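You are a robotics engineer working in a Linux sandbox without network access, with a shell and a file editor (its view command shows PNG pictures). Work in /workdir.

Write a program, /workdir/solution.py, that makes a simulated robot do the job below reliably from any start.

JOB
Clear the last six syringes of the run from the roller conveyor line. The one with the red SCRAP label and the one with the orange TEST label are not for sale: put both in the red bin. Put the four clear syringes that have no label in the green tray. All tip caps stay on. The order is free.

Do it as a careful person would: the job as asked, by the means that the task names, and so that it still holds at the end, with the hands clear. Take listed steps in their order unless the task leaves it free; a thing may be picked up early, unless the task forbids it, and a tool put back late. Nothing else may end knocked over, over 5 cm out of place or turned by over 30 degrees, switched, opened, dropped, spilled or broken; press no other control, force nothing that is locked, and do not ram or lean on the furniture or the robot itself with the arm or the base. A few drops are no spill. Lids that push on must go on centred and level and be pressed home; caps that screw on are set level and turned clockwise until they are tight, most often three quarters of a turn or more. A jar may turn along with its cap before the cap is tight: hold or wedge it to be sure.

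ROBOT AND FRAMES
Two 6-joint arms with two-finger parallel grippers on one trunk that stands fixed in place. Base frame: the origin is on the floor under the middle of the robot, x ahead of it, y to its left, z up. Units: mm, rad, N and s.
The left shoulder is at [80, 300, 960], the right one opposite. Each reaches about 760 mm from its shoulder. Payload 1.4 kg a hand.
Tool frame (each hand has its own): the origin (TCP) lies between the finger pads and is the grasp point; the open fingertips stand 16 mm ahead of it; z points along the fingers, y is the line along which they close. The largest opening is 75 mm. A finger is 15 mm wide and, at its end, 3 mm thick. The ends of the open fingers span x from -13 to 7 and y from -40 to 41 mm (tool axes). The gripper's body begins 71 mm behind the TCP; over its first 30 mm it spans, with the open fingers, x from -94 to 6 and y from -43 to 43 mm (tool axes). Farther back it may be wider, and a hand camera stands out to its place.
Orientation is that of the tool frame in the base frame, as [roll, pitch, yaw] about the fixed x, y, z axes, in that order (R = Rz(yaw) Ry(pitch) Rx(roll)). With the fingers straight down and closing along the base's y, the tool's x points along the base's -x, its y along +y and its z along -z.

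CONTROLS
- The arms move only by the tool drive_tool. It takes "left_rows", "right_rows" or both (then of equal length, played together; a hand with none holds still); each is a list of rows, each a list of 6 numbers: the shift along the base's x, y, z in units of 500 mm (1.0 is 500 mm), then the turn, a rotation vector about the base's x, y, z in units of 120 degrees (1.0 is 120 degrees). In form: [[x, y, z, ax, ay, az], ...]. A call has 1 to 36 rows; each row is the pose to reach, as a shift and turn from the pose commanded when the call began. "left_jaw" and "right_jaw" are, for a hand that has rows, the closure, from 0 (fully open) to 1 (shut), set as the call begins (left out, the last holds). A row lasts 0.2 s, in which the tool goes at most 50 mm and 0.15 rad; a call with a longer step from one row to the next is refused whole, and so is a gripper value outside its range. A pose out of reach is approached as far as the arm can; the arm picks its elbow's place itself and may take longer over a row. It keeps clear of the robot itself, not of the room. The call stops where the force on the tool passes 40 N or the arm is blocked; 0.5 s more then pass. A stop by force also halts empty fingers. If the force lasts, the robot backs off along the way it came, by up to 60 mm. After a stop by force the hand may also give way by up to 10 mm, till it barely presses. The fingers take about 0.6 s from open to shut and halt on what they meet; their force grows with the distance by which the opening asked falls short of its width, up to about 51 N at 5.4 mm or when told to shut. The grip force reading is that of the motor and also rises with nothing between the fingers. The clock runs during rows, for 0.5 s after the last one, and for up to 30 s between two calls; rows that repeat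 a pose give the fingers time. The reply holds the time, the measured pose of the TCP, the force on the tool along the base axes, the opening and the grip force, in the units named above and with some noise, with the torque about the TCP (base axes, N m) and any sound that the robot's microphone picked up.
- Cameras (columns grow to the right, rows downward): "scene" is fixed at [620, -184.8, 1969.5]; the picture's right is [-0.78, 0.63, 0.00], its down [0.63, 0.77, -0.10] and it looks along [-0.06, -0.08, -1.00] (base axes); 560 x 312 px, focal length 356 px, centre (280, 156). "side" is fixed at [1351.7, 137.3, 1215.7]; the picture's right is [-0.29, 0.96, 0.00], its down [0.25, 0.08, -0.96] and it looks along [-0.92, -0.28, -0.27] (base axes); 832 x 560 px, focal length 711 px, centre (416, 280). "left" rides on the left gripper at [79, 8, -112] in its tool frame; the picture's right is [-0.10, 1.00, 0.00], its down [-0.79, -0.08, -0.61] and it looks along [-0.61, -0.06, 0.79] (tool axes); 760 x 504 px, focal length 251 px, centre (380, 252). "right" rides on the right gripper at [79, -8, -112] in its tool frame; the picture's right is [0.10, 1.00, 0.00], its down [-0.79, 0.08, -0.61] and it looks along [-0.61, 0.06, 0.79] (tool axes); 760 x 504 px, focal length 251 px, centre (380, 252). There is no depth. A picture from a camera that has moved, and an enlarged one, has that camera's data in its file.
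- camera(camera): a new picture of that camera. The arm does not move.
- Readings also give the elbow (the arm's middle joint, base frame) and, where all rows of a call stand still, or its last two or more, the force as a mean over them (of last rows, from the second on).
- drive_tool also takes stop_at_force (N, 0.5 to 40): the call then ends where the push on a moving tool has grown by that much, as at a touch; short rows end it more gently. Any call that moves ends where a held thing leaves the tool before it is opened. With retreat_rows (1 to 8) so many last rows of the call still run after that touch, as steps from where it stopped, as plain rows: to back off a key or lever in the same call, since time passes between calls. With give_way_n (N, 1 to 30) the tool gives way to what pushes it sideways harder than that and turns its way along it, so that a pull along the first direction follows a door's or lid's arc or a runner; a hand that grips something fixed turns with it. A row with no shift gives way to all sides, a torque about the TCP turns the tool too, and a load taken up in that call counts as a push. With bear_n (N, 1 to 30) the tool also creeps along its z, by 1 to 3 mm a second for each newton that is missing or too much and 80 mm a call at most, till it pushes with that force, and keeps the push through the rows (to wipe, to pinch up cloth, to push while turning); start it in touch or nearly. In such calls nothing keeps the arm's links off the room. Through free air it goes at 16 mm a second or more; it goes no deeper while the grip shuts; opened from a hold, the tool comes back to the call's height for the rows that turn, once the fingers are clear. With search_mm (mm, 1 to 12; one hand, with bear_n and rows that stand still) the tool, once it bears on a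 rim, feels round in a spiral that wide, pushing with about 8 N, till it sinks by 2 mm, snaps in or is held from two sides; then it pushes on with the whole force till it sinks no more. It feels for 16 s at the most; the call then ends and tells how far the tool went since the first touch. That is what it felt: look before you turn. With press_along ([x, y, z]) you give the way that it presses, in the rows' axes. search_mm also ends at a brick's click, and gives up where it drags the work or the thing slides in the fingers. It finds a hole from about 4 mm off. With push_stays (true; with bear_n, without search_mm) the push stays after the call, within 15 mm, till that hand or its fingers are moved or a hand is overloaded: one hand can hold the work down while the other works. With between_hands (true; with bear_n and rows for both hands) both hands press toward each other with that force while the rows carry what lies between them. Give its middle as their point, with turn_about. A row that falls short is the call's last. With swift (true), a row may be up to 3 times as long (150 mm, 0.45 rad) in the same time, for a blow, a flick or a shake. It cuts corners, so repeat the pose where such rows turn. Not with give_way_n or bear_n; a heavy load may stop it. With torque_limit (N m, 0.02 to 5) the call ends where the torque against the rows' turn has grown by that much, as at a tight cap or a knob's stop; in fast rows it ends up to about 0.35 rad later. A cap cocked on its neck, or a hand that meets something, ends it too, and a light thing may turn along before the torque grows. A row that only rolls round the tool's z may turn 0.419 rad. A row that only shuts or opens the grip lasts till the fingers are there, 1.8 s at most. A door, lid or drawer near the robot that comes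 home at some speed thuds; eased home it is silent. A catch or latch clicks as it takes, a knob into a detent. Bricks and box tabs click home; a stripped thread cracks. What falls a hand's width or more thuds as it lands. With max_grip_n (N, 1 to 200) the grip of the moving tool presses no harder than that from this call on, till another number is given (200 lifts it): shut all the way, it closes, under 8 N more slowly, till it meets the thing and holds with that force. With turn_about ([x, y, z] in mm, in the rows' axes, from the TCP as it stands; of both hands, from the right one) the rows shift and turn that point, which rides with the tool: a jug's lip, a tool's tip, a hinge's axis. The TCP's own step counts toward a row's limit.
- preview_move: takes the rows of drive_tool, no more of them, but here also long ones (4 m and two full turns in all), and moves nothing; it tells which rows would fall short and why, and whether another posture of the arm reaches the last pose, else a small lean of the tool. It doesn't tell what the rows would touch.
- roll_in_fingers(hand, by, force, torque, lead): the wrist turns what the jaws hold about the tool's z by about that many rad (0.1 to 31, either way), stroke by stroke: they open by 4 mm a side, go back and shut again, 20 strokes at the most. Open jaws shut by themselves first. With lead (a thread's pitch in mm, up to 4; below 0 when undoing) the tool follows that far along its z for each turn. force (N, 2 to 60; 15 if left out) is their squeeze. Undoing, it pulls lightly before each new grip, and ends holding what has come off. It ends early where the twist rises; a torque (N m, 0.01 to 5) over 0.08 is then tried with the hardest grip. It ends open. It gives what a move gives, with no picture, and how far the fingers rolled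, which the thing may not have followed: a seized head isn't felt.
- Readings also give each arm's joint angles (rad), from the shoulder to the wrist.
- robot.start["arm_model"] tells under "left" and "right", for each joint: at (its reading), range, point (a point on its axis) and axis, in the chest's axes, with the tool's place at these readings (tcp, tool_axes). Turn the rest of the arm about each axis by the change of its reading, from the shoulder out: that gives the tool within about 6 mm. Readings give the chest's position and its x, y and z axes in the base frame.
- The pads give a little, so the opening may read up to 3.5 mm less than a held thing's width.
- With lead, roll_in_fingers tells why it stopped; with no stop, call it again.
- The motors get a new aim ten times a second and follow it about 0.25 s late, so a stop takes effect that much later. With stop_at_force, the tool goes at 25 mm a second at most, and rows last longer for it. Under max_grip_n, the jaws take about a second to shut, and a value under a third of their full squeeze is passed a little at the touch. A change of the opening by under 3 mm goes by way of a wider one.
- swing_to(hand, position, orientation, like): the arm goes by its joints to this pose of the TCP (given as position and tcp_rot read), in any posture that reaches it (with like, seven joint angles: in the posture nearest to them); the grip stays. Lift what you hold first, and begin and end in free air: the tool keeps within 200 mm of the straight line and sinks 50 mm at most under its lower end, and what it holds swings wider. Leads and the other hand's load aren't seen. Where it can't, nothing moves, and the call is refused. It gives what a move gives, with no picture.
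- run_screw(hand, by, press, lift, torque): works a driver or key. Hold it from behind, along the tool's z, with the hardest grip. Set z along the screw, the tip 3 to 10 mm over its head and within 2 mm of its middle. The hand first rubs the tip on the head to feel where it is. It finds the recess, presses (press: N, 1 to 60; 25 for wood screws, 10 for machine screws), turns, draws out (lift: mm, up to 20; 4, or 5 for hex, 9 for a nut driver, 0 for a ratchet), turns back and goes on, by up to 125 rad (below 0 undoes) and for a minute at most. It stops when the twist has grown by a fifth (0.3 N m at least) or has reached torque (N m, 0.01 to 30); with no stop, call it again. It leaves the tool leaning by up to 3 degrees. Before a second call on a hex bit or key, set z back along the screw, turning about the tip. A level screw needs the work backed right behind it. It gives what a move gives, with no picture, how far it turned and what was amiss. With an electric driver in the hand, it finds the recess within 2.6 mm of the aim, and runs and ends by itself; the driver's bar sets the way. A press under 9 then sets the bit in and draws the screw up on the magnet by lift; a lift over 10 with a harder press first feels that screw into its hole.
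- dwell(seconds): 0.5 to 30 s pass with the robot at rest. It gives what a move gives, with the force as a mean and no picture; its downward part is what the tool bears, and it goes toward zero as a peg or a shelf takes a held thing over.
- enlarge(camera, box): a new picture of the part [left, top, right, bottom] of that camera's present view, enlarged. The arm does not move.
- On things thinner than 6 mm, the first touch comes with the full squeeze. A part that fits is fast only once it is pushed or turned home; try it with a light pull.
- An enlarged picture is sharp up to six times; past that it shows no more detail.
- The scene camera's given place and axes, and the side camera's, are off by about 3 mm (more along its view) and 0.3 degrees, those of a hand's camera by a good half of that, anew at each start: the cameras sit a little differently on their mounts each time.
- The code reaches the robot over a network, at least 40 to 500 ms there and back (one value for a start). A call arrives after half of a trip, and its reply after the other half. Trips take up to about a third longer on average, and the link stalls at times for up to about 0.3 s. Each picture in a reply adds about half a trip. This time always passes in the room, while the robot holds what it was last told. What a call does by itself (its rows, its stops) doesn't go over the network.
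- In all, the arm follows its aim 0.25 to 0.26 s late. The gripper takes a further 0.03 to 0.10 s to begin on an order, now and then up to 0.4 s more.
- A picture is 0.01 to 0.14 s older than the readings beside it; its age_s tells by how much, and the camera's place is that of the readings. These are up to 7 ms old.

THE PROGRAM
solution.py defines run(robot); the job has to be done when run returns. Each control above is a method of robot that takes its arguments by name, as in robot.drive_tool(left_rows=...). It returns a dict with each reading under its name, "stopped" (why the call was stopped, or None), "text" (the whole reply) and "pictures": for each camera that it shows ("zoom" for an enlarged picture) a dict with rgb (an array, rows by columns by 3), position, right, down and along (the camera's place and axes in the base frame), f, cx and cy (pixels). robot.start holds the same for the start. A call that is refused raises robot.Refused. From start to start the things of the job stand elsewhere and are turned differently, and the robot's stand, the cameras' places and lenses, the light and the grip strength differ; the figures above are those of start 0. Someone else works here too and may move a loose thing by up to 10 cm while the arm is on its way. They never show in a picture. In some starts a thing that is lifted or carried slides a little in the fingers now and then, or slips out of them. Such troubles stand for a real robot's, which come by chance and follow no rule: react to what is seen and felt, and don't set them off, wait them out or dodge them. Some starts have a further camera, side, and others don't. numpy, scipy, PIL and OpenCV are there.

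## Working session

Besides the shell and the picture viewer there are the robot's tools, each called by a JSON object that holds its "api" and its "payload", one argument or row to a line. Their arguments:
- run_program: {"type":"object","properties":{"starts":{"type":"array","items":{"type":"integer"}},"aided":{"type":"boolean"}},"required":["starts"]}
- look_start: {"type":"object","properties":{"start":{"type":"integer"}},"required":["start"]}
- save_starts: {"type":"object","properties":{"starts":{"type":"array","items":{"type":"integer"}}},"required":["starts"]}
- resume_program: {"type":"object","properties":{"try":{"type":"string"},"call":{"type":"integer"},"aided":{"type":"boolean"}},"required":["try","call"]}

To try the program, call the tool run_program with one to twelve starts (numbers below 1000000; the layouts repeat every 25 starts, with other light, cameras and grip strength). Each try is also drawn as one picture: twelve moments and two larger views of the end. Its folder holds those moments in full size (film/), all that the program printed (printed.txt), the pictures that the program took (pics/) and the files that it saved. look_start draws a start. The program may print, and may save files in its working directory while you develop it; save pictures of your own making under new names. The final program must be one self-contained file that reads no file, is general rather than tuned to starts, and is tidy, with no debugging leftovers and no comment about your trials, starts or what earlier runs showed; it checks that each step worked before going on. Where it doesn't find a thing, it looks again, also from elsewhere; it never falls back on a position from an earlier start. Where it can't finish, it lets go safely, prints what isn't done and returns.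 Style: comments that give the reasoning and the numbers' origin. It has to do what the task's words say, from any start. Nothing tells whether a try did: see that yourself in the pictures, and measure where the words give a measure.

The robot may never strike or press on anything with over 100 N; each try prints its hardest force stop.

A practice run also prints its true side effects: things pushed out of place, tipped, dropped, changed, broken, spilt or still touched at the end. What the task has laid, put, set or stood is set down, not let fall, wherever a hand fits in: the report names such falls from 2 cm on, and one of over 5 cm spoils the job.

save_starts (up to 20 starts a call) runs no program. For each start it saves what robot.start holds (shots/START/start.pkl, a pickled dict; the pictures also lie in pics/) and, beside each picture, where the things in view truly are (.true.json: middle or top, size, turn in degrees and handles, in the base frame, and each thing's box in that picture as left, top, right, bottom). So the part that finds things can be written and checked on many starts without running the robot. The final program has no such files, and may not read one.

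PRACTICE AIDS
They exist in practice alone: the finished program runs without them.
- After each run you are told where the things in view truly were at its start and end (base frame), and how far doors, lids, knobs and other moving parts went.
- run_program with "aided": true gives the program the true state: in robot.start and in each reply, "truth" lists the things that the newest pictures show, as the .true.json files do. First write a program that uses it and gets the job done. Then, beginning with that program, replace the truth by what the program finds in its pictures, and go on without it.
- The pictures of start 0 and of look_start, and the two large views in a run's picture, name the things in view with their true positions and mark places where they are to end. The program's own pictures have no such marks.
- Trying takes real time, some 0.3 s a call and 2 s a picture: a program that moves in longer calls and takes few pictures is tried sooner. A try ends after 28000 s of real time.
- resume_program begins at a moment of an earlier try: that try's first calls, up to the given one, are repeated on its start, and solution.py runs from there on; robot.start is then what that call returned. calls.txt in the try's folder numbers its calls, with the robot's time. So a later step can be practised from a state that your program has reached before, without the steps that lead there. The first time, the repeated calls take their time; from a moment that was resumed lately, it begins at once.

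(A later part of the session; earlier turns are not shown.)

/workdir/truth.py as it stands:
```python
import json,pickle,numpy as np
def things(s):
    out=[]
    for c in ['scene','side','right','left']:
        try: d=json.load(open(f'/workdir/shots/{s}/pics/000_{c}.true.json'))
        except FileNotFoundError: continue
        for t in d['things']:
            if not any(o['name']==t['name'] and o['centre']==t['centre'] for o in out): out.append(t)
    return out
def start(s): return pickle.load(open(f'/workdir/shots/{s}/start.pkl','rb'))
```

```bash
cd /workdir; cat src/c_vision.py src/c_wsurvey.py
```

```text
# ---------------------------------------------------------------- pictures

LIGHT, BLUE, GREEN, RED = range(4)      # the channels of View.features
ANY = 4                                 # stands for a change of either sign in any of them


class View:
    """A picture with its camera."""

    def __init__(self, picture):
        axes = np.column_stack([picture[key] for key in ("right", "down", "along")])
        self.camera = pose(Rotation.from_matrix(axes).as_matrix(), picture["position"])
        self.f = picture["f"]
        self.centre = np.array([picture["cx"], picture["cy"]]) - 0.5    # arrays index pixel middles
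        self.rgb = picture["rgb"]
        self.size = np.array(self.rgb.shape[1::-1])
        # Logarithms turn contrasts into differences that do not depend on the exposure; the
        # offset keeps the grain of black parts small. Barrels and both labels are light in the
        # red channel, where the rollers are dark.
        r, g, b = cv2.split(np.log(cv2.GaussianBlur(np.float32(self.rgb), (0, 0), 0.7) + 25))
        self.features = cv2.merge([r, b, np.minimum(g - r, g - b), r - np.maximum(g, b)])

    @property
    def eye(self):
        return self.camera[:3, 3]

    def depth(self, points):
        return (points - self.eye) @ self.camera[:3, 2]

    def pixels(self, points):
        local = (points - self.eye) @ self.camera[:3, :3]
        return self.centre + self.f * local[..., :2] / np.maximum(local[..., 2:], 1.0)

    def shows(self, points, border=0):
        px = self.pixels(points)
        return (self.depth(points) > 15) & np.all((px >= border) & (px <= self.size - 1 - border), -1)

    def on_plane(self, px, z):
        rays = np.insert((px - self.centre) / self.f, 2, 1.0, -1) @ self.camera[:3, :3].T
        return self.eye + rays * (z - self.eye[2]) / rays[..., 2:]


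def sample(image, px):
    px = np.float32(px)
    return cv2.remap(image, px[..., 0], px[..., 1], cv2.INTER_LINEAR, borderMode=cv2.BORDER_REPLICATE)


@dataclass
class Edges:
    """Points at which a model expects an edge, with the edge's normal in the picture. A step has
    `gain` x `channel` higher on the inner side; a ridge is a thin light line of that half width."""
    points: np.ndarray
    normals: np.ndarray
    channel: np.ndarray
    gain: np.ndarray
    ridge: np.ndarray

    @staticmethod
    def along(view, corners, spacing, channel, gain, ridge=0.0):
        """Edges along a line that runs clockwise round its thing in the picture, `spacing` px apart."""
        fine = polyline(corners, 0.5)
        steps = np.diff(view.pixels(fine), axis=0)
        length = np.linalg.norm(steps, axis=1) * view.shows(fine[1:], 3)
        marks = np.flatnonzero(np.diff(np.cumsum(length) // spacing, prepend=0))
        normals = steps[marks] @ [[0, -1], [1, 0]] / length[marks, None]
        same = np.ones(len(marks))
        return Edges(fine[marks], normals, np.full(len(marks), channel), gain * same,
                     ridge * view.f / view.depth(fine[marks]))

    @staticmethod
    def joined(parts):
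        return Edges(*(np.concatenate(v) for v in zip(*(vars(part).values() for part in parts))))

    def only(self, chosen):
        return Edges(*(v[chosen] for v in vars(self).values()))


def silhouette(view, points):
    """The closed, clockwise line of those points of a convex solid that bound it in the picture."""
    points = points[view.depth(points) > 15]
    if len(points) < 3:
        return points[:0]
    order = cv2.convexHull(np.float32(view.pixels(points)), returnPoints=False).ravel()
    return points[np.append(order, order[0])]


def painted(view, things):
    """A picture of which thing (1, 2, ...; each a list of convex solids) covers each pixel."""
    image = np.zeros(view.size[::-1], np.uint8)
    for number, solids in enumerate(things, 1):
        for solid in solids:
            line = silhouette(view, solid)
            if len(line):
                cv2.fillConvexPoly(image, np.int32(np.round(view.pixels(line) * 4)), number, shift=2)
    return image


def look_up(image, px):
    px = np.clip(np.round(px).astype(int), 0, np.array(image.shape[1::-1]) - 1)
    return image[px[..., 1], px[..., 0]]


def outlines(view, things, spacing=6):
    """The visible outlines of things, each given as (convex solids, channel, gain)."""
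    things = sorted(things, key=lambda thing: -np.linalg.norm(thing[0][0].mean(0) - view.eye))
    owner = painted(view, [thing[0] for thing in things])
    parts = []
    for number, (solids, channel, gain) in enumerate(things, 1):
        for solid in solids:
            line = silhouette(view, solid)
            if len(line):
                edges = Edges.along(view, line, spacing, channel, gain)
                px, out = view.pixels(edges.points), 2.5 * edges.normals
                parts.append(edges.only((look_up(owner, px - out) == number) & (look_up(owner, px + out) < number)))
    return Edges.joined(parts) if parts else None


def revolved(T, profile):
    """A convex solid of revolution about T's x axis, from (x, radius) pairs."""
    angles = np.arange(24) * 15 * DEG
    return carry(T, np.array([(x, r * np.cos(a), r * np.sin(a)) for x, r in profile for a in angles]))


# Barrel with its shoulder, tip cap, and flange with the plunger's disc; x points to the cap.
SYRINGE_PARTS = (((-66, BARREL_R), (30, BARREL_R), (34.5, 7.5), (37.5, 4.5)),
                 ((37.5, 4.2), (72, 3.1), (HALF_LENGTH, 1.8)),
                 ((-HALF_LENGTH, 12), (-68, FLANGE_R), (-65.5, FLANGE_R)))


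def syringe_solids(T):
    return [revolved(T, part) for part in SYRINGE_PARTS]


def rollers(line, first, last):
    """These rollers, as things for `outlines`: blue, with black gaps between them."""
    profile = ((-ROLLER_HALF, 9), (1.5 - ROLLER_HALF, ROLLER_R), (ROLLER_HALF - 1.5, ROLLER_R), (ROLLER_HALF, 9))
    return [([revolved(line @ level(0, k * PITCH, 0, 0), profile)], BLUE, 4.0) for k in range(first, last + 1)]


def hand_solids(T, opening):
    """Both fingers in convex slices, and the gripper's body. In pictures the gap between the
    fingers is 1.6 mm wider than the opening reads."""
    solids = [np.array(list(itertools.product((-94, 12), (-46, 46), (-58, -100))), float)]
    for side, i in itertools.product((-1, 1), range(len(FINGER_Z) - 1)):
        solids.append(np.array([(x[k], side * (opening / 2 + 0.8 + out * FINGER_THICK[k]), FINGER_Z[k])
                                for k in (i, i + 1) for x in (FINGER_FRONT, FINGER_BACK) for out in (0, 1)]))
    return [carry(T, solid) for solid in solids]


def rounded(size, inset, z):
    """A closed line `inset` mm inside a box's outer wall; the corners have a radius of 8 mm."""
    angles = np.linspace(0, np.pi / 2, 5)
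    arcs = [np.c_[sx * (size[0] / 2 - 8) + (8 - inset) * np.cos(angles + k * np.pi / 2),
                  sy * (size[1] / 2 - 8) + (8 - inset) * np.sin(angles + k * np.pi / 2), np.full(5, z)]
            for k, (sx, sy) in enumerate(((1, 1), (-1, 1), (-1, -1), (1, -1)))]
    return np.concatenate(arcs + [arcs[0][:1]])


def box_solid(T, box):
    return carry(T, np.concatenate([polyline(rounded(box.size, 0, z), 12) for z in (0, box.size[2] - 0.5)]))


def box_edges(view, T, box, spacing=6):
    """A box's outline against the table, and the light tops of its rim and of the tray's ribs.
    The outline's foot is left out, since the steel table mirrors the wall there."""
    line = silhouette(view, box_solid(T, box))
    if not len(line):
        return None
    outline = Edges.along(view, line, spacing, box.channel, 1.4 / box.tint)
    parts = [outline.only(place_in(T, outline.points)[:, 2] > 0.3 * box.size[2])]
    ridges = [rounded(box.size, WALL / 2, box.size[2])]
    if box is TRAY:
        ridges += [np.array([[-RIB_HALF, y, RIB_TOP], [RIB_HALF, y, RIB_TOP]]) for y in (-LANE, 0, LANE)]
    parts += [Edges.along(view, carry(T, ridge), spacing, LIGHT, 6.0, WALL / 2) for ridge in ridges]
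    return Edges.joined(parts)


def responses(view, edges, reach):
    """How much the picture looks like each edge, 0 to 1, at offsets of -reach to reach px along
    its normal. Values saturate, so that a glint counts no more than a plain clear edge."""
    pad = 8
    offsets = np.arange(-reach - pad, reach + pad + 1)
    px = view.pixels(edges.points)[:, None] + offsets[:, None] * edges.normals[:, None]
    sideways = edges.normals[:, None] @ [[0, 1], [-1, 0]]
    profile = sum(sample(view.features, px + k * sideways) for k in (-1.5, 0, 1.5)) / 3
    rows, at = np.arange(len(px))[:, None], np.arange(pad, len(offsets) - pad)
    width = np.clip(np.round(edges.ridge + 1.5).astype(int), 2, pad)[:, None]
    inner, outer = profile[rows, at - width], profile[rows, at + width]
    ridge = profile[rows, at] - (inner + outer) / 2 - abs(inner - outer) / 3
    change = np.where(edges.ridge[:, None, None] > 0, ridge, profile[rows, at - 1] - profile[rows, at + 1])
    change = np.dstack([change, np.linalg.norm(change, axis=-1)])[rows[:, 0], :, edges.channel]
    return np.tanh(np.maximum(change * edges.gain[:, None], 0))


@dataclass
class Fit:
    move: np.ndarray    # takes the model from where it was expected to where the picture shows it
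    support: float      # the share of the model's edges that are then found in place
    count: int          # how many edges were in view


def twists(shifts=(), turns=()):
    """The ways in which a model may be off, as one standard deviation each: shifts in mm and
    rotation vectors in rad."""
    return np.array([[*v, 0, 0, 0] for v in shifts] + [[0, 0, 0, *v] for v in turns], float)


def fit_edges(view, edges_at, freedom, pivot):
    """Move a model until its edges lie on those of the picture.

    edges_at(move) gives the edges of the moved model, and `freedom` the twists (about `pivot`)
    that are allowed. A random search over the whole freedom comes first, so that the least
    squares that follow do not settle on a neighbouring roller or rib."""
    def motion(amounts):
        twist = amounts @ freedom
        R = turn(twist[3:])
        return pose(R, pivot + twist[:3] - R @ pivot)

    amounts, random = np.zeros(len(freedom)), np.random.default_rng(0)
    for stage in range(3):
        edges = edges_at(motion(amounts))
        if edges is None or len(edges.points) < 20:
            return Fit(np.eye(4), 0.0, 0)
        rows, px = np.arange(len(edges.points)), view.pixels(edges.points)
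        slope = np.stack([np.sum((view.pixels(carry(motion(0.01 * one), edges.points)) - px) * edges.normals, 1) / 0.01
                          for one in np.eye(len(freedom))], 1)
        reach = int(np.clip(2.5 * np.median(np.linalg.norm(slope, axis=1)) + 6, 8, 60)) if stage == 0 else 8
        response, offsets = responses(view, edges, reach), np.arange(-reach, reach + 1)
        step = np.zeros(len(freedom))
        if stage == 0:
            tries = random.normal(size=(3000, len(freedom)))
            for blur in reach / np.array([7, 10, 14, 20, 28]):
                soft = cv2.GaussianBlur(np.pad(response, ((0, 0), (1, 1))), (int(3 * blur) * 2 + 3, 1), blur)
                soft -= soft.mean(1, keepdims=True)
                soft[:, [0, -1]] = 0
                reached = np.clip(np.round(tries @ slope.T).astype(int) + reach + 1, 0, 2 * reach + 2)
                score = soft[rows, reached].mean(1)
                best = tries[np.argsort(-score * np.exp(-np.sum(tries ** 2, 1) / 80))[:30]]
                jitter = blur * np.linalg.cholesky(np.linalg.inv(slope.T @ slope / len(rows) + blur ** 2 * np.eye(len(step))))
                tries = np.concatenate([best, np.repeat(best, 40, 0) + 0.5 * random.normal(size=(1200, len(step))) @ jitter.T])
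            step = tries[0]
        for window in (3.0, 2.0, 1.5, 1.5):
            weight = response ** 3 * np.exp(-0.5 * ((offsets - (slope @ step)[:, None]) / window) ** 2)
            peak = np.clip(weight.argmax(1), 2, 2 * reach - 2)
            near = peak[:, None] + np.arange(-2, 3)
            local = np.take_along_axis(response, near, 1) ** 3 + 1e-9
            found = np.sum(local * offsets[near], 1) / local.sum(1)
            # Neighbouring edges share their errors, so each counts as if it were 2 px uncertain.
            trust = response[rows, peak] * np.exp(-0.5 * ((found - slope @ step) / window) ** 2) / 2.0 ** 2
            step = np.linalg.solve(slope.T @ (trust[:, None] * slope) + np.eye(len(step)),
                                   slope.T @ (trust * found) - amounts)
        amounts = amounts + step
    in_place = (response[rows, peak] > 0.25) & (abs(found - slope @ step) < 1.5)
    return Fit(motion(amounts), float(in_place.mean()), len(rows))


# ---------------------------------------------------------------- finding things from above

# The part of the room that the right arm can work in, with a border (lowest and highest x, y).
AREA = np.array([[0.0, -850.0], [1000.0, 350.0]])


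@dataclass(frozen=True)
class Box:
    name: str
    size: tuple
    channel: int
    tint: float     # how far its colour channel lies above that of the grey table


TRAY = Box("green tray", TRAY_SIZE, GREEN, 0.14)
BIN = Box("red bin", BIN_SIZE, RED, 0.6)


def sharpened(robot, picture, points, zoom=3):
    """The scene camera's picture, larger, with enlarged tiles pasted in wherever these points are."""
    size = np.array(picture["rgb"].shape[1::-1])
    whole = dict(picture, rgb=cv2.resize(picture["rgb"], None, fx=zoom, fy=zoom),
                 **{key: zoom * picture[key] for key in ("f", "cx", "cy")})
    px, tile = np.clip(View(picture).pixels(points), 0, size - 1), size // zoom
    count = np.ptp(px, axis=0) // tile + 1
    first = ((px.min(0) + px.max(0) - count * tile) / 2).round()
    for index in np.unique(np.clip((px - first) // tile, 0, count - 1), axis=0):
        corner = np.clip(first + index * tile, 0, size - tile)
        part = robot.enlarge(camera="scene", box=[int(v) for v in (*corner, *(corner + tile))])["pictures"]["zoom"]
        scale = whole["f"] / part["f"]
        left, top = np.array([whole["cx"] - scale * part["cx"], whole["cy"] - scale * part["cy"]]) - zoom * corner
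        warp = np.array([[scale, 0, left + (scale - 1) / 2], [0, scale, top + (scale - 1) / 2]])
        rgb = cv2.warpAffine(part["rgb"], warp, tuple(map(int, zoom * tile)), borderMode=cv2.BORDER_REPLICATE)
        (x0, y0), (x1, y1) = np.int32([zoom * corner, zoom * (corner + tile)])
        # Each tile has an exposure of its own.
        gain = whole["rgb"][y0:y1, x0:x1].mean((0, 1)) / rgb.mean((0, 1))
        whole["rgb"][y0:y1, x0:x1] = np.clip(rgb * gain, 0, 255)
    return View(whole)


class Plan:
    """A level plane of a view, resampled as a map: columns along x, rows along y."""

    def __init__(self, view, z, cell, area=AREA):
        self.cell = cell
        x, y = np.meshgrid(*(np.arange(low, high, cell) for low, high in area.T))
        self.points = np.stack([x, y, np.full(x.shape, z)], -1)
        self.px, self.seen = view.pixels(self.points), view.shows(self.points)
        self.features = sample(view.features, self.px)

    def match(self, image, pattern, radius, headings):
        """How well pattern(x, y), a function of a thing's own axes, fits at each place, and at
        which of the headings it fits best there."""
        n = int(radius / self.cell)
        x, y = np.meshgrid(*[np.arange(-n, n + 1) * self.cell] * 2)
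        image = np.float32(image * self.seen)
        best, best_heading = np.full(image.shape, -np.inf), np.zeros(image.shape)
        for heading in headings:
            c, s = np.cos(heading), np.sin(heading)
            kernel = np.float32(pattern(c * x + s * y, c * y - s * x))
            score = cv2.filter2D(image, -1, kernel / kernel[kernel > 0].sum(), borderType=cv2.BORDER_CONSTANT)
            best_heading[score > best] = heading
            best = np.maximum(best, score)
        return best, best_heading

    def peak(self, score, heading):
        at = np.unravel_index(score.argmax(), score.shape)
        return score[at], level(*self.points[at], heading[at])


def on_surface(T, mm, degrees):
    """The freedom of a thing that stays level at its height."""
    return twists(mm * T[:3, :2].T, [degrees * DEG * UP])


def spot_box(view, box):
    """The pose of a box, or None: a patch of its colour and size, with none of that colour round it."""
    plan = Plan(view, TABLE_Z + 0.7 * box.size[2], 4.0)
    colour = plan.features[..., box.channel]
    colour = ramp(colour - np.median(colour[plan.seen]), 0.25 * box.tint, 0.75 * box.tint)
    # Closing bridges the syringes that may lie in it.
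    colour = cv2.morphologyEx(colour, cv2.MORPH_CLOSE, cv2.getStructuringElement(cv2.MORPH_ELLIPSE, (9, 9)))

    def pattern(x, y):
        outside = np.maximum(abs(x) - box.size[0] / 2, abs(y) - box.size[1] / 2)
        return (outside < 0) - 1.0 * ((outside >= 0) & (outside < 24))

    score, T = plan.peak(*plan.match(colour, pattern, 150, np.arange(0, 180, 5) * DEG))
    T[2, 3] = TABLE_Z
    return T if score > 0.4 else None


def fit_box(view, box, T):
    fit = fit_edges(view, lambda move: box_edges(view, move @ T, box, 4), on_surface(T, 8, 5), T[:3, 3])
    return fit.move @ T if fit.support > 0.45 else None


def spot_line(view):
    """The frame of the conveyor, or None: x along a roller, y along the line. Eleven rollers in a
    row, blue with dark gaps, are matched; nothing else in the room has their pitch."""
    plan = Plan(view, ROLLER_Z + 3, 3.0)
    blueness = plan.features[..., BLUE] - plan.features[..., LIGHT]
    stripes = np.clip(blueness - np.median(blueness[plan.seen]), 0, 0.4)

    def pattern(x, y):
        return np.cos(2 * np.pi * y / PITCH) * (abs(x) < ROLLER_HALF) * (abs(y) < 5.5 * PITCH)

    score, T = plan.peak(*plan.match(stripes, pattern, 185, np.arange(0, 180, 2) * DEG))
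    T[2, 3] = ROLLER_Z
    return T if score > 0.025 else None


def fit_line(view, T, near):
    """Follow the rollers from the rough frame T to those by the point `near`."""
    goal = round(place_in(T, near)[1] / PITCH)
    for step in (goal // 2, goal - goal // 2):
        T = T @ level(0, step * PITCH, 0, 0)
        fit = fit_edges(view, lambda move: outlines(view, rollers(move @ T, -10, 10), 4),
                        twists([9 * T[:3, 0], 5 * T[:3, 1]], [1.5 * DEG * UP]), T[:3, 3])
        T = fit.move @ T
    return T if fit.support > 0.3 else None


def standing_out(view, line, boxes, before):
    """For each pixel, from 0 to 1, how far it stands out as a syringe would: light on the rollers,
    colourless in a box, and elsewhere different from an earlier view of the cell (if any)."""
    def regions(places):
        band = carry(line, np.array([(x, y, VALLEY_Z - ROLLER_Z) for x in (-56, 56) for y in (-700, 700)]))
        return painted(view, [[polyline(band, 40)]] + [[box_solid(T, box)] for box, T in places.items()])

    region, features = regions(boxes), view.features
    image = np.zeros(region.shape, np.float32)
    if before is not None:
        old_view, old_boxes = before
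        change = features[..., :2] - old_view.features[..., :2]
        change = abs(change - cv2.blur(change, (61, 61))).max(-1)
        image = cv2.blur(ramp(change, 0.05, 0.15), (3, 3))
        image[cv2.dilate(np.maximum(region, regions(old_boxes)), np.ones((3, 3))) > 0] = 0
    light = features[..., LIGHT][region == 1]
    image[region == 1] = ramp(light - np.median(light), 0.2, 0.55) if light.size else 0
    for number, box in enumerate(boxes, 2):
        inside = cv2.erode(np.uint8(region == number), np.ones((3, 3))) > 0
        colour = features[..., box.channel][inside]
        image[inside] = ramp(colour / np.percentile(colour, 75), 0.65, 0.25) if colour.size else 0
    return image


def spot_syringes(view, line, boxes, before):
    """Rough poses of what looks like a syringe, best first, on a plane between all their heights."""
    plan = Plan(view, 882.0, 2.0)
    image = sample(standing_out(view, line, boxes, before), plan.px)

    def pattern(x, y):
        radius = np.select([x < -HALF_LENGTH, x < -65, x < 35, x < HALF_LENGTH], [-5, FLANGE_R, BARREL_R, 4], -5)
        return np.select([abs(y) < radius, (abs(y) < radius + 7) & (abs(x) < HALF_LENGTH + 6)], [1.0, -0.8], 0)

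    score, heading = plan.match(image, pattern, 84, np.arange(0, 360, 5) * DEG)
    found = []
    while len(found) < 12:
        best, T = plan.peak(score, heading)
        if best < 0.2:
            break
        found.append((best, T))
        # Matches that lie along this one, or cross it, are the same syringe again.
        local = place_in(T, plan.points)
        across = abs(np.sin(heading - heading_of(T)))
        score[(abs(local[..., 0]) < 130) & (abs(local[..., 1]) < 14 + 50 * across)] = 0
    return found


def label_share(view, T):
    """The share of the barrel's middle that is red or orange."""
    x, y = grid(np.arange(-32, 8, 2.0), [-3, 0, 3])
    points = carry(T, np.c_[x, y, np.zeros(len(x))])
    return float(np.mean(sample(view.features, view.pixels(points)[None])[0, :, RED] > 0.4))
```

```bash
cd /workdir; cat src/d_motion.py src/e_plan.py
```

```text
# ---------------------------------------------------------------- moving the arm

class Trouble(Exception):
    """Something is not as planned, and the cell has to be looked at again."""


class Arm:
    """The right arm. Its methods take real poses. The readings are off from those by a shift and
    by a twist; the twist comes from sagging joints and so swings round with the first joint."""

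    def __init__(self, robot):
        self.robot, self.reach = robot, Reach(robot.start)
        self.shift, self.twist = np.zeros(3), np.eye(3)
        self.note(robot.start)
        self.aim = self.reading
        view = View(robot.start["pictures"]["right"])
        self.camera = np.linalg.inv(self.reading) @ view.camera
        self.mount = self.find_mount(view)

    def find_mount(self, view):
        """How far the hand's camera sits from its given place, from where it shows the fingers."""
        def fingers(move):
            edges = outlines(view, [(hand_solids(move @ self.reading, self.width), LIGHT, -5.0)], 4)
            return edges.only(place_in(move @ self.reading, edges.points)[:, 2] > -50)

        fit = fit_edges(view, fingers, twists(2 * np.eye(3)), self.reading[:3, 3])
        return shifted(np.eye(4), -fit.move[:3, 3] @ self.reading[:3, :3] * (fit.support > 0.4))

    def note(self, reply):
        self.reading = pose(Rotation.from_euler("xyz", reply["right_tcp_rot"]).as_matrix(), reply["right_position"])
        self.width = reply["right_width"]

    def twist_at(self, T):
        swing = about(2, self.reach.bearing(T[..., :3, 3]))
        return swing @ self.twist @ np.swapaxes(swing, -1, -2)

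    @property
    def pose(self):
        return pose(self.twist_at(self.reading) @ self.reading[:3, :3], self.reading[:3, 3] + self.shift)

    def is_at(self, T):
        """Take T, as found in a picture, for the tool's real pose."""
        swing = about(2, self.reach.bearing(self.reading[:3, 3]))
        self.twist = swing.T @ T[:3, :3] @ self.reading[:3, :3].T @ swing
        self.shift = T[:3, 3] - self.reading[:3, 3]

    def as_read(self, T):
        return pose(np.swapaxes(self.twist_at(T), -1, -2) @ T[..., :3, :3], T[..., :3, 3] - self.shift)

    def look(self):
        """A new picture from the hand's camera; its given place is also the newest reading."""
        view = View(self.robot.camera(camera="right")["pictures"]["right"])
        self.reading = view.camera @ np.linalg.inv(self.camera)
        self.place(view)
        return view

    def place(self, view):
        view.camera = self.pose @ self.mount @ self.camera

    def play(self, aims, step=25.0, **options):
        """Command these poses in turn, in rows of at most `step` mm and 0.1 rad."""
        path = [self.aim]
        for aim in aims:
            start = path[-1]
            shift, spin = aim[:3, 3] - start[:3, 3], turn_of(aim[:3, :3] @ start[:3, :3].T)
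            n = int(max(np.linalg.norm(shift) / step, np.linalg.norm(spin) / 0.1)) + 1
            path += [pose(turn(spin * k / n) @ start[:3, :3], start[:3, 3] + shift * k / n) for k in range(1, n + 1)]
        for first in range(1, len(path), 20):
            part = np.array(path[first:first + 20])
            rows = np.c_[(part[:, :3, 3] - self.aim[:3, 3]) / 500,
                         turn_of(part[:, :3, :3] @ self.aim[:3, :3].T) / (120 * DEG)]
            reply = self.robot.drive_tool(right_rows=rows.tolist(), **options)
            self.note(reply)
            # A call that ends early leaves the command where the tool has got to.
            self.aim = self.reading if reply["stopped"] else part[-1]
            if reply["stopped"]:
                raise Trouble(f"the move was stopped: {reply['stopped']}")

    def grip(self, opening, force=GRIP_FORCE):
        self.play([self.aim] * 5, right_jaw=float(np.clip(1 - opening / 75, 0, 1)), max_grip_n=force)

    def go(self, T, **options):
        """Straight to a pose; friction leaves the tool up to some 7 mm short."""
        self.play([self.as_read(T)], **options)

    def creep(self, T):
        """Straight to a pose, with the command kept as far ahead of the tool as it is now. While
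        the joints go on turning the same way their friction stays the same, so the second such
        step in one direction ends within about 1.5 mm."""
        goal = self.as_read(T)
        aim = pose(goal[:3, :3] @ self.reading[:3, :3].T @ self.aim[:3, :3],
                   goal[:3, 3] + self.aim[:3, 3] - self.reading[:3, 3])
        self.play([aim, aim], step=10.0)

    def angles(self, T):
        """The tool's heading (from the bearing of the arm's foot), pitch and roll: see tool_turn."""
        heading, roll, pitch = Rotation.from_matrix(T[:3, :3] @ about(0, np.pi)).as_euler("ZXY")
        return np.array([wrap(heading - self.reach.bearing(T[:3, 3])), -pitch, roll])

    def travel(self, goal, blocks, load=np.zeros((0, 3)), **options):
        """To a pose by way of free air, as low as the blocks allow for the hand and for its load
        (points in the tool frame). The tool leans outward where it could not reach otherwise."""
        start, a, b = self.pose, self.angles(self.pose), self.angles(goal)
        n = int(max(np.linalg.norm(goal[:3, 3] - start[:3, 3]) / 20, np.abs(b - a).max() / 0.08)) + 2
        places, (heading, pitch, roll) = np.linspace(start[:3, 3], goal[:3, 3], n), np.linspace(a, b, n).T
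        path = pose(tool_turn(heading + self.reach.bearing(places), pitch, roll), places)
        points = np.concatenate([hand_points(self.width), load])
        for _ in range(2):
            read = self.reach.leaned(self.as_read(path), SLACK)
            leaned = pose(self.twist_at(path) @ read[:, :3, :3], path[:, :3, 3])
            lift = np.maximum(lift_needed(carry(leaned, points), TRAVEL_GAP, blocks), 0)
            # Rise early and sink late, at no more than 15 mm a row.
            apart = abs(np.subtract.outer(np.arange(n), np.arange(n)))
            path[:, 2, 3] += (lift - 15 * np.maximum(apart - 1, 0)).max(1)
        self.play(self.reach.leaned(self.as_read(path), SLACK), **options)


# ---------------------------------------------------------------- choosing grasps and releases

PINCH_OPENING = 34.0    # the fingertips then come down on the crowns of the two rollers
LET_GO_OPENING = 27.0   # 4.5 mm a side off the barrel
HOVER = 45.0            # mm over a grasp, from where the hand's camera checks it
LOAD = np.concatenate([revolved(np.eye(4), [(x, r)])[::3] for x, r in
                       [(-75, 12), (-67, FLANGE_R)] + [(x, BARREL_R) for x in (-50, -30, -10, 10, 30)]
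                       + [(x, 4) for x in (45, 60, 75)]])


@dataclass(eq=False)
class Syringe:
    pose: np.ndarray    # at mid-length, x toward the cap
    labelled: bool

    @property
    def box(self):
        return BIN if self.labelled else TRAY

    def blocks(self):
        z = self.pose[2, 3]
        return [block(self.pose, -70, 0, 5, FLANGE_R, z + FLANGE_R), block(self.pose, -14, 0, 52, BARREL_R, z + BARREL_R),
                block(self.pose, 56, 0, 19, 4, z + 4)]


class Cell:
    """What is known of the conveyor, the boxes and the syringes that lie about."""

    def __init__(self):
        self.line, self.boxes, self.syringes = None, {}, []

    def blocks(self, without=None):
        # The rollers themselves are left out: the fingertips are meant to touch them.
        found = [block(self.line, side * (LINE_HALF + 55) / 2, 0, (LINE_HALF - 55) / 2, 900, LINE_TOP) for side in (-1, 1)]
        found.append(block(self.line, 0, 0, LINE_HALF, 900, ROLLER_Z - 4))
        found += [block(self.boxes[TRAY], 0, y, RIB_HALF, WALL / 2, TABLE_Z + RIB_TOP) for y in (-LANE, 0, LANE)]
        found += [wall for box, T in self.boxes.items() for wall in box_blocks(T, box.size)]
        return found + [part for s in self.syringes if s is not without for part in s.blocks()]

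    def inside(self, syringe, box):
        place = place_in(self.boxes[box], syringe.pose[:3, 3])
        return bool(np.all(abs(place[:2]) < np.array(box.size[:2]) / 2))

    def spots(self, box, foot):
        """Poses in which a syringe may be laid into a box, and what each costs. The side away from
        the arm's foot is filled first, so that the leaning hand need not reach over the others."""
        T = self.boxes[box]
        if box is TRAY:
            x, y, heading = grid([0], np.array([-1.5, -0.5, 0.5, 1.5]) * LANE, [0, np.pi])
        else:
            x, y, heading, flip = grid([-6, 0, 6], np.arange(-39, 40, 13), np.arange(-30, 31, 7.5) * DEG, [0, np.pi])
            heading = heading + flip
        spots = level(x, y, WALL + LYING, heading)
        room = np.array(box.size[:2]) / 2 - WALL - abs(carry(spots, LOAD)[..., :2]).max(1)
        spots, room = T @ spots[room.min(1) > 3], room[room.min(1) > 3]
        cost = -0.03 * np.linalg.norm(spots[:, :3, 3] - foot, axis=1)
        for other in self.syringes:
            cost += 30 * (np.linalg.norm(spots[:, :2, 3] - other.pose[:2, 3], axis=1) < 0.6 * LANE)
        if box is BIN:
            cost += 0.5 * np.maximum(11 - room, 0).sum(1) + 10 * abs(np.sin(heading_of(spots) - heading_of(T)))
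        return spots, cost - cost.min()


def pinches(facing, along, pitch, depth):
    """Tool poses in the frame of a syringe, with the fingertips' lowest corner `depth` mm below
    its axis and `along` mm from its middle."""
    R = tool_turn(facing, pitch, 0)
    corner = TIP + np.multiply.outer(-np.sign(pitch), [FINGER_FRONT[-1], 0, 0])
    return pose(R, np.stack(np.broadcast_arrays(along, 0, -depth), -1) - np.einsum("nij,nj->ni", R, corner))


def rolled(syringes, holds, rolls):
    """Tool poses for every syringe pose, hold and roll about the syringe's axis, in that order."""
    return syringes[:, None, None] @ pose(about(0, rolls), np.zeros(3)) @ holds[:, None]


def reach_cost(arm, tools, rise):
    """Zero for poses that are well within reach, also `rise` mm higher; infinite out of reach."""
    slack = np.minimum(*(arm.reach.slack(arm.as_read(shifted(tools, up * UP))) for up in (0, rise)))
    return np.where(slack > 3, 0.5 * np.maximum(SLACK + 6 - slack, 0), np.inf)


def clearance(tools, opening, blocks):
    """How far tool poses must rise for the hand to be clear. The tool's turn is known to a few
    degrees, so the margin grows with the distance from the fingertips."""
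    points = hand_points(opening)
    return lift_needed(carry(tools, points), 2 + 0.06 * np.linalg.norm(points - TIP, axis=1), blocks)


def releases(arm, cell, box, holds):
    """For each hold, the best way to lay its syringe into the box: cost, tool pose and spot.
    The cost is mostly the height in mm from which the syringe has to be let go."""
    spots, spot_cost = cell.spots(box, arm.reach.foot)
    rolls = np.arange(-48, 49, 6) * DEG
    tools = rolled(spots, holds, rolls)
    cost = reach_cost(arm, tools, box.size[2] + TRAVEL_GAP) + spot_cost[:, None, None] + 6 * rolls ** 2
    middle = cell.boxes[box][:2, 3]
    blocks = [b for b in cell.blocks() if np.hypot(*(b[:2] - middle)) < 300 + max(b[3:5])]
    lift = np.zeros(cost.shape) + lift_needed(carry(spots, LOAD), 2.0, blocks)[:, None, None]
    near = cost < cost.min((0, 2), keepdims=True) + 60
    lift[near] = np.maximum(lift[near], clearance(tools[near], LET_GO_OPENING, blocks))
    cost = np.where(near, cost + lift + 2 * np.maximum(lift - 14, 0), np.inf)
    choices = []
    for hold in range(len(holds)):
        spot, roll = np.unravel_index(cost[:, hold].argmin(), cost[:, hold].shape)
        choices.append((cost[spot, hold, roll], shifted(tools[spot, hold, roll], lift[spot, hold, roll] * UP), spots[spot]))
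    return choices


def choose_grasp(arm, cell, syringe):
    """The tool pose for picking a syringe up. The pitch stays in the hold and decides how the
    hand can lean in the box, so grasp and release are chosen together. Roll costs much: with
    it the lower finger meets its roller before the pads are past the barrel's widest part."""
    facing, along, pitch = grid([0, np.pi], [-30, -15, 0, 12, 22], np.arange(-45, 21, 7.5) * DEG)
    holds, rolls = pinches(facing, along, pitch, 1.5), np.arange(-40, 41, 2.5) * DEG
    tools = rolled(syringe.pose[None], holds, rolls)[0]
    cost = reach_cost(arm, tools, 10) + 1.0 * abs(rolls) / DEG
    cost += (0.004 * (along + 10) ** 2 + 8 * (pitch + 15 * DEG) ** 2)[:, None]
    able = np.isfinite(cost)
    cost[able] += 10 * np.maximum(clearance(tools[able], PINCH_OPENING, cell.blocks(syringe)), 0)
    best = np.argsort(cost.min(1))[:20]
    best = best[np.isfinite(cost.min(1)[best])]
    if not len(best):
        raise Trouble("a syringe lies out of reach")
    total = cost.min(1)[best] + [min(choice[0], 500) for choice in releases(arm, cell, syringe.box, holds[best])]
    hold = best[total.argmin()]
    return tools[hold, cost[hold].argmin()]
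```

```bash
cd /workdir; cat src/f_job.py; cat dev_aided.py
```

```text
# ---------------------------------------------------------------- the job

class Job:
    def __init__(self, robot):
        self.robot, self.arm, self.cell = robot, Arm(robot), Cell()
        self.hold = None        # the tool's pose in the frame of the syringe that it holds

    # ---- looking with the hand's camera

    def load(self):
        return np.zeros((0, 3)) if self.hold is None else carry(np.linalg.inv(self.hold), LOAD)

    def unhidden(self, view, edges_at, with_load=True):
        """The same model without the edges that the hand or its load may cover."""
        solids = hand_solids(self.arm.pose, self.arm.width)
        if with_load and self.hold is not None:
            solids += syringe_solids(self.arm.pose @ np.linalg.inv(self.hold))
        covered = cv2.dilate(painted(view, [solids]), np.ones((7, 7)))

        def model(move):
            edges = edges_at(move)
            return edges and edges.only(look_up(covered, view.pixels(edges.points)) == 0)
        return model

    def locate_hand(self, view, edges_at, mm, degrees):
        """Correct the hand's pose by things whose places are known."""
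        freedom = twists(mm * np.eye(3), degrees * DEG * np.eye(3))
        fit = fit_edges(view, self.unhidden(view, edges_at), freedom, self.arm.pose[:3, 3])
        if fit.support < 0.45:
            return False
        self.arm.is_at(np.linalg.inv(fit.move) @ self.arm.pose)
        self.arm.place(view)
        return True

    def sight_line(self, syringe, mm, degrees):
        """Find the hand over the rollers, and then the syringe in its valley."""
        view, line = self.arm.look(), self.cell.line
        middle = round(place_in(line, syringe.pose[:3, 3])[1] / PITCH)
        near = [s for s in self.cell.syringes if np.linalg.norm(s.pose[:3, 3] - syringe.pose[:3, 3]) < 5 * PITCH]

        def scene(move):
            return outlines(view, [([roller_solid(move @ line, k)], BLUE, 4.0) for k in range(middle - 4, middle + 5)]
                            + [(syringe_solids(move @ s.pose), LIGHT, 4.0) for s in near])

        if not self.locate_hand(view, scene, mm, degrees):
            raise Trouble("the rollers do not look as expected")
        T = syringe.pose
        fit = fit_edges(view, self.unhidden(view, lambda move: outlines(view, [(syringe_solids(move @ T), LIGHT, 4.0)], 3)),
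                        twists([4 * T[:3, 0], 1.0 * T[:3, 1]]), T[:3, 3])
        if fit.support < 0.4:
            raise Trouble("the syringe is no longer in its place")
        syringe.pose = fit.move @ T

    def sight_box(self, box, mm, degrees):
        view, T = self.arm.look(), self.cell.boxes[box]
        if not self.locate_hand(view, lambda move: box_edges(view, move @ T, box.size, box.channel, 1.4 / box.tint), mm, degrees):
            raise Trouble(f"the {box.name} is no longer in its place")
        return view

    def sight_load(self, view, channel, gain):
        """Measure how the syringe sits in the fingers; it can slide and swivel between the pads."""
        tool = self.arm.pose
        T = tool @ np.linalg.inv(self.hold)
        model = self.unhidden(view, lambda move: outlines(view, [(syringe_solids(move @ T), channel, gain)], 3), False)
        freedom = twists([5 * T[:3, 0], 1.5 * T[:3, 2], 0.7 * tool[:3, 1]], [4 * DEG * tool[:3, 1], 1 * DEG * T[:3, 2]])
        fit = fit_edges(view, model, freedom, carry(tool, TIP[None])[0])
        if fit.support > 0.5:
            self.hold = np.linalg.inv(fit.move @ T) @ tool

    # ---- moving a syringe

    def pick(self, syringe):
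        arm, cell = self.arm, self.cell
        grasp = np.linalg.inv(syringe.pose) @ choose_grasp(arm, cell, syringe)

        def over(height):
            return shifted(syringe.pose @ grasp, height * UP)

        arm.travel(over(HOVER), cell.blocks(), right_jaw=1 - PINCH_OPENING / 75)
        self.sight_line(syringe, 7, 3)
        if arm.reach.slack(arm.as_read(over(0))) < 4:
            grasp = np.linalg.inv(syringe.pose) @ choose_grasp(arm, cell, syringe)
        arm.play(arm.reach.leaned(arm.as_read(np.array([over(28)])), 3))
        arm.creep(over(20))
        self.sight_line(syringe, 2.5, 1)
        arm.creep(over(10))
        arm.creep(over(-7))
        miss = place_in(over(0), arm.pose[:3, 3]) @ over(0)[:3, :3].T
        note("pressed", miss.round(1))
        arm.grip(0)
        note("shut", arm.width, (arm.pose[:3, 3] - over(0)[:3, 3]).round(1))
        if not 14 < arm.width < 19.5:
            raise Trouble("the fingers did not get the barrel")
        cell.syringes.remove(syringe)
        self.hold = pose(about(0, 0.0), np.zeros(3)) @ grasp
        arm.play(arm.reach.leaned(arm.as_read(np.array([over(20), over(HOVER)])), 3), step=10)
        self.sight_load(arm.look(), LIGHT, 4.0)

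    def put(self, syringe):
        arm, cell, box = self.arm, self.cell, syringe.box
        # The way leads over the conveyor and the table, not across the gap to the floor.
        along = place_in(cell.line, cell.boxes[TRAY][:3, 3])[1]
        way = polyline([arm.pose[:3, 3], carry(cell.line, np.array([[0, along, arm.pose[2, 3] - ROLLER_Z]]))[0]], 10)
        way = way[np.linalg.norm((way - arm.reach.foot)[:, :2], axis=1) < 580]
        if len(way) > 3:
            arm.travel(pose(arm.pose[:3, :3], way[-1]), cell.blocks(), self.load())
        (cost, release, spot), = releases(arm, cell, box, self.hold[None])
        arm.travel(shifted(release, 20 * UP), cell.blocks(), self.load())
        self.sight_load(self.sight_box(box, 7, 3), box.channel, -1.2 / box.tint)
        (cost, release, spot), = releases(arm, cell, box, self.hold[None])
        note("release", round(cost), ((release @ np.linalg.inv(self.hold))[:3, 3] - spot[:3, 3]).round(1), (arm.angles(release) / DEG).round())
        arm.travel(shifted(release, 20 * UP), cell.blocks(), self.load())
        top = arm.pose[2, 3] - release[2, 3]
        for height in np.append(np.linspace(top, 8, int(top / 25) + 2)[1:], 0):
            arm.creep(shifted(release, height * UP))
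        note("down", (arm.pose[:3, 3] - release[:3, 3]).round(1))
        self.sight_load(self.sight_box(box, 2.5, 1), box.channel, -1.2 / box.tint)
        note("seen", (arm.pose[:3, 3] - release[:3, 3]).round(1))
        arm.grip(LET_GO_OPENING)
        self.hold, syringe.pose = None, spot
        cell.syringes.append(syringe)
        arm.play(arm.reach.leaned(arm.as_read(shifted(release, np.outer(np.linspace(0, top + 10, 5)[1:], UP))), 3), step=15)
        self.sight_box(box, 2.5, 1)

    def park(self):
        place = self.arm.reach.foot * [1, 1, 0] + [180, 100, 1020]
        self.arm.travel(pose(tool_turn(self.arm.reach.bearing(place), -20 * DEG, 0), place), self.cell.blocks())

# ---- development only
import pickle, time
LOG=[]; NOTE=[]; VERB=True
def note(*a):
    print('%5.1f'%NOW[0],*a,file=open('notes.txt','a'))
    if a[0] in ('TROUBLE','CALL'): print('%5.1f'%NOW[0],*a)
NOW=[0.0]
class Spy:
    def __init__(s,r): s.r=r; s.start=r.start; s.Refused=r.Refused; s.truth=r.start.get('truth'); s.n=0
    def __getattr__(s,name):
        def call(**kw):
            r=getattr(s.r,name)(**kw); s.n+=1
            NOW[0]=r.get('time',NOW[0])
            if r.get('truth'): s.truth=r['truth']
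            e={k:v for k,v in r.items() if k!='pictures'}; e['pics']={k:{**p,'rgb':cv2.imencode('.jpg',p['rgb'],[cv2.IMWRITE_JPEG_QUALITY,97,cv2.IMWRITE_JPEG_SAMPLING_FACTOR,cv2.IMWRITE_JPEG_SAMPLING_FACTOR_444])[1]} for k,p in (r.get('pictures') or {}).items()}
            LOG.append(dict(n=s.n,name=name,kw=kw,**e))
            if r.get('stopped') or 'sound' in r.get('text','').lower() or 'hear' in r.get('text','').lower(): note('CALL',s.n,r.get('stopped'),r['text'][-200:])
            return r
        return call
_fit=fit_edges; FITS=[]
def fit_edges(view,edges_at,freedom,pivot):
    import sys
    F=_fit(view,edges_at,freedom,pivot); who=sys._getframe(1).f_code.co_name
    if who=='locate_hand': who=sys._getframe(2).f_code.co_name+'*'
    im=view.rgb.copy(); e=edges_at(F.move)
    if e is not None and len(e.points):
        for p,r in zip(view.pixels(e.points),responses(view,e,2)[:,1:4].max(1)): cv2.circle(im,tuple(np.int32(np.round(p))),1,(0,255,0) if r>.25 else (255,0,255),-1)
    txt='%s %.2f %d %s %s'%(who,F.support,F.count,(carry(F.move,pivot[None])[0]-pivot).round(1),np.degrees(turn_of(F.move[:3,:3])).round(1))
    cv2.imwrite('fit%03d.jpg'%len(FITS),cv2.putText(im[...,::-1].copy(),'%d '%len(FITS)+txt,(5,im.shape[0]-8),0,.5,(0,255,255),1)); note(' fit',len(FITS),txt); FITS.append(txt)
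    return F
def true_world(T):
    W={'syr':[]}
    ch=[t for t in T if t['name']=='roller chain'][0]; ax=-np.array(ch['axis']); ax=unit(ax); h=np.arctan2(ax[1],ax[0])+np.pi/2
    for t in T:
        if t['name'].endswith('syringe'):
            hh=np.radians(t['yaw'])+np.pi/2; hh=hh if np.cos(hh-h)>0 else hh+np.pi
            W['syr'].append((level(*t['centre'],hh)@level(9.5,0,0,0),t['name']))
        if t['name']=='syringe tray': W['tray']=level(*t['centre'][:2],TABLE_Z,np.radians(t['yaw']+90))
        if t['name']=='reject bin': W['bin']=level(*t['centre'][:2],TABLE_Z,np.radians(t['yaw']+90))
    L=level(*ch['centre'][:2],ROLLER_Z,h)
    ys=np.array([place_in(L,S[:3,3])[1] for S,_ in W['syr']]); ph=np.angle(np.exp(2j*np.pi*ys/PITCH).sum())/2/np.pi*PITCH
    W['line']=L@level(0,ph+PITCH/2,0,0)
    for i,(S,n) in enumerate(W['syr']):
        l=place_in(W['line'],S[:3,3]); W['syr'][i]=(W['line']@level(l[0],(np.round(l[1]/PITCH-.5)+.5)*PITCH,VALLEY_Z-ROLLER_Z,0),n)
    return W
def tiles(robot,cell,zoom=3):
    v=View(robot.camera(camera='scene')['pictures']['scene'])
    pts=np.concatenate([carry(T,np.array([[x,y,0.] for x in(-130,130) for y in (-110,110)])) for T in cell.boxes.values()]+[carry(T,np.array([[x,y,0.] for x in(-90,90) for y in (-60,60)])) for T in POS])
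    px=v.pixels(pts); lo=np.maximum(px.min(0),0); hi=np.minimum(px.max(0),v.size); size=np.array([168,94])
    n=np.ceil((hi-lo)/size).astype(int); lo=np.clip((lo+hi)/2-n*size/2,0,None).astype(int)
    for i in range(n[0]):
        for j in range(n[1]):
            a=np.minimum(lo+size*[i,j],v.size-size); robot.enlarge(camera='scene',box=[int(x) for x in (*a,*(a+size))])
POS=[]
def run(robot):
    robot=Spy(robot); job=Job(robot); c=job.cell
    def take():
        W=true_world(robot.truth); c.line=W['line']; c.boxes={TRAY:W['tray'],BIN:W['bin']}; c.syringes=[Syringe(S,n!='syringe') for S,n in W['syr']]
    try:
        take(); job.park(); robot.camera(camera='scene'); take(); POS.extend(s.pose for s in c.syringes); tiles(robot,c)
        for s in sorted(c.syringes,key=lambda s:np.linalg.norm(s.pose[:3,3]-c.boxes[TRAY][:3,3])*0-s.pose[0,3]):
            note('---',s.pose[:2,3].round(),s.labelled); job.pick(s); note('err',job.arm.shift.round(1),np.degrees(turn_of(job.arm.twist)).round(1)); job.put(s); note('err',job.arm.shift.round(1),np.degrees(turn_of(job.arm.twist)).round(1))
        job.park(); tiles(robot,c)
    except Trouble as t:
        note('TROUBLE',t); robot.camera(camera='right'); tiles(robot,c)
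    finally:
        pickle.dump(dict(start={k:v for k,v in robot.start.items()},log=LOG),open('log.pkl','wb'))
```

```bash
cd /workdir; cat t_survey.py dl.py dv.py fits.py mosaic.py; ls runs runs/*| head -80; ls shots/0 shots/0/pics
```

```text
from mosaic import *
class Fake:
    "serves enlargements from the logged tiles, blurry elsewhere"
    def __init__(s,whole,G):
        s.w=whole; s.k=pic(G[0])['f']/whole['f']; s.im=cv2.resize(whole['rgb'],None,fx=s.k,fy=s.k,interpolation=cv2.INTER_CUBIC)
        for e in G:
            p=pic(e); x=int(round(whole['cx']*s.k-p['cx'])); y=int(round(whole['cy']*s.k-p['cy'])); R=s.im[y:y+312,x:x+560]
            R[:]=np.clip(p['rgb']*(R.mean((0,1))/p['rgb'].mean((0,1))),0,255)[:R.shape[0],:R.shape[1]]
    def enlarge(s,camera,box):
        x0,y0,x1,y1=[int(round(v*s.k)) for v in box]
        return {'pictures':{'zoom':dict(s.w,rgb=s.im[y0:y1,x0:x1],f=s.w['f']*s.k,cx=s.w['cx']*s.k-x0,cy=s.w['cy']*s.k-y0)}}
ims=[]
for a in sys.argv[1:]:
    r,s=map(int,a.split(':')); st,L=getlog(r,s); before=None; line=None; W=true_world(TR.things(s%25))
    for G in zooms(L):
        e=L[G[0]['n']-2]; whole=pic(e); v=View(whole); t=time.time()
        boxes={b:spot_box(v,b) for b in (TRAY,BIN)}; rough=spot_line(v)
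        pts=np.concatenate([box_solid(T,b) for b,T in boxes.items()]+[carry(rough,np.c_[np.zeros(50),np.linspace(-700,700,50),np.zeros(50)])])
        v=sharpened(Fake(whole,G),whole,pts)
        boxes={b:fit_box(v,b,T) for b,T in boxes.items()}
        if line is None: line=fit_line(v,rough,(boxes[TRAY][:3,3]+[60,-300,900])/2)
        l=place_in(W['line'],line[:3,3]); print(a,'line %.1f %.1f %.1f'%(l[0],(l[1]+PITCH/2)%PITCH-PITCH/2,np.degrees(wrap(2*(heading_of(line)-heading_of(W['line'])))/2)),[(T[:2,3]-W[k][:2,3]).round(1) for T,k in zip(boxes.values(),('tray','bin'))])
        F=spot_syringes(v,line,boxes,before); so=standing_out(v,line,boxes,before)
        print('   ',*['%.2f (%.0f %.0f %.0f) L%.1f |'%(sc,*T[:2,3],heading_of(T)/DEG,label_share(v,T)) for sc,T in F],'%.1fs'%(time.time()-t))
        im=cv2.cvtColor(np.uint8(so*255),cv2.COLOR_GRAY2RGB)
        for sc,T in F: cv2.arrowedLine(im,*[tuple(np.int32(p)) for p in v.pixels(carry(T,np.array([[-75,0,0],[75,0,0.]])))],(255,0,0),1)
        ims.append(im[100:936,500:1150])
        before=before or (v,boxes)
sheet(ims[:4],4,'a',scale=0.6)
from dv import *
def getlog(r,s):
    D=pickle.load(open('/workdir/runs/%03d_start%d/log.pkl'%(r,s),'rb'))
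    return D['start'],D['log']
def pic(e):
    p=dict(list(e['pics'].values())[0]); p['rgb']=cv2.imdecode(p['rgb'],1); return p
def rd(e): return pose(Rotation.from_euler('xyz',e['right_tcp_rot']).as_matrix(),e['right_position'])
import glob,pickle,time,sys
exec(''.join(open(f).read() for f in sorted(glob.glob('/workdir/src/[a-e]_*.py'))))
from tk import sheet,save,lastrun,load
import truth as TR
def draw(view,edges,k=2,crop=None):
    im=cv2.resize(view.rgb,None,fx=k,fy=k,interpolation=cv2.INTER_CUBIC)
    if edges is not None:
        R=responses(view,edges,2)[:,1:4].max(1)
        for p,n,r,rd in zip((view.pixels(edges.points)+.5)*k-.5,edges.normals,R,edges.ridge):
            cv2.circle(im,tuple(np.int32(np.round(p))),1,((0,255,0) if not rd else (0,255,255)) if r>.25 else (255,0,255),-1)
    return im if crop is None else im[crop[1]*k:crop[3]*k,crop[0]*k:crop[2]*k]
def true_world(T):
    W={'syr':[]}
    ch=[t for t in T if t['name']=='roller chain'][0]; ax=-np.array(ch['axis']); ax=unit(ax); h=np.arctan2(ax[1],ax[0])+np.pi/2
    for t in T:
        if t['name'].endswith('syringe'):
            hh=np.radians(t['yaw'])+np.pi/2; hh=hh if np.cos(hh-h)>0 else hh+np.pi
            W['syr'].append((level(*t['centre'],hh)@level(9.5,0,0,0),t['name']))
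        if t['name']=='syringe tray': W['tray']=level(*t['centre'][:2],TABLE_Z,np.radians(t['yaw']+90))
        if t['name']=='reject bin': W['bin']=level(*t['centre'][:2],TABLE_Z,np.radians(t['yaw']+90))
    L=level(*ch['centre'][:2],ROLLER_Z,h)
    ys=np.array([place_in(L,S[:3,3])[1] for S,_ in W['syr']]); ph=np.angle(np.exp(2j*np.pi*ys/PITCH).sum())/2/np.pi*PITCH
    W['line']=L@level(0,ph+PITCH/2,0,0)
    for i,(S,n) in enumerate(W['syr']):
        l=place_in(W['line'],S[:3,3]); W['syr'][i]=(W['line']@level(l[0],(np.round(l[1]/PITCH-.5)+.5)*PITCH,VALLEY_Z-ROLLER_Z,0),n)
    return W
import sys,glob,cv2
from tk import *
ims=[]
for a in sys.argv[1:]:
    r,s,ks=a.split(':'); d='/workdir/runs/%03d_start%s'%(int(r),s)
    ims+=[cv2.imread(d+'/fit%03d.jpg'%int(k))[...,::-1] for k in ks.split(',')]
sheet(ims,2,'a',scale=0.85)
from dl import *
def zooms(L):
    G=[];cur=[]
    for e in L:
        if e['name']=='enlarge' and e['kw']['camera']=='scene': cur.append(e)
        elif cur: G.append(cur);cur=[]
    return G+[cur]*bool(cur)
def mosaic(G):
    P=[pic(e) for e in G]; cx=max(p['cx'] for p in P); cy=max(p['cy'] for p in P)
    o=[(int(round(cx-p['cx'])),int(round(cy-p['cy']))) for p in P]; h,w=P[0]['rgb'].shape[:2]
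    M=np.zeros((max(y for x,y in o)+h,max(x for x,y in o)+w,3),np.uint8)
    for p,(x,y) in zip(P,o): M[y:y+h,x:x+w]=p['rgb']
    return dict(P[0],rgb=M,cx=cx,cy=cy)
if __name__=='__main__':
    ims=[]
    for a in sys.argv[1:]:
        r,s,k=map(int,a.split(':')); G=zooms(getlog(r,s)[1])[k]; ims.append(mosaic(G)['rgb']); print([(e['kw']['box'],pic(e)['rgb'].shape,pic(e)['f'],pic(e)['cx'],pic(e)['cy']) for e in G[:2]],len(G))
    sheet(ims,2,'a',scale=0.8)
runs:
003_start14
004_start14
005_start14
006_start14
007_start14
008_start0
008_start1
008_start2
008_start23
008_start3
008_start4
009_start1
010_start1

runs/003_start14:
calls.txt
film.png
printed.txt
probe.pkl
solution.py

runs/004_start14:
calls.txt
film.png
log.pkl
printed.txt
solution.py

runs/005_start14:
calls.txt
film.png
log.pkl
printed.txt
solution.py

runs/006_start14:
calls.txt
film.png
log.pkl
printed.txt
solution.py

runs/007_start14:
calls.txt
film
film.png
fit000.jpg
fit001.jpg
fit002.jpg
fit003.jpg
fit004.jpg
fit005.jpg
fit006.jpg
fit007.jpg
fit008.jpg
fit009.jpg
fit010.jpg
fit011.jpg
fit012.jpg
fit013.jpg
fit014.jpg
fit015.jpg
fit016.jpg
fit017.jpg
fit018.jpg
fit019.jpg
fit020.jpg
fit021.jpg
fit022.jpg
fit023.jpg
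fit024.jpg
fit025.jpg
fit026.jpg
fit027.jpg
fit028.jpg
fit029.jpg
fit030.jpg
fit031.jpg
fit032.jpg
shots/0:
pics
start.pkl

shots/0/pics:
000_left.json
000_left.png
000_left.true.json
000_right.json
000_right.png
000_right.true.json
000_scene.json
000_scene.png
000_scene.true.json
000_side.json
000_side.png
000_side.true.json
```

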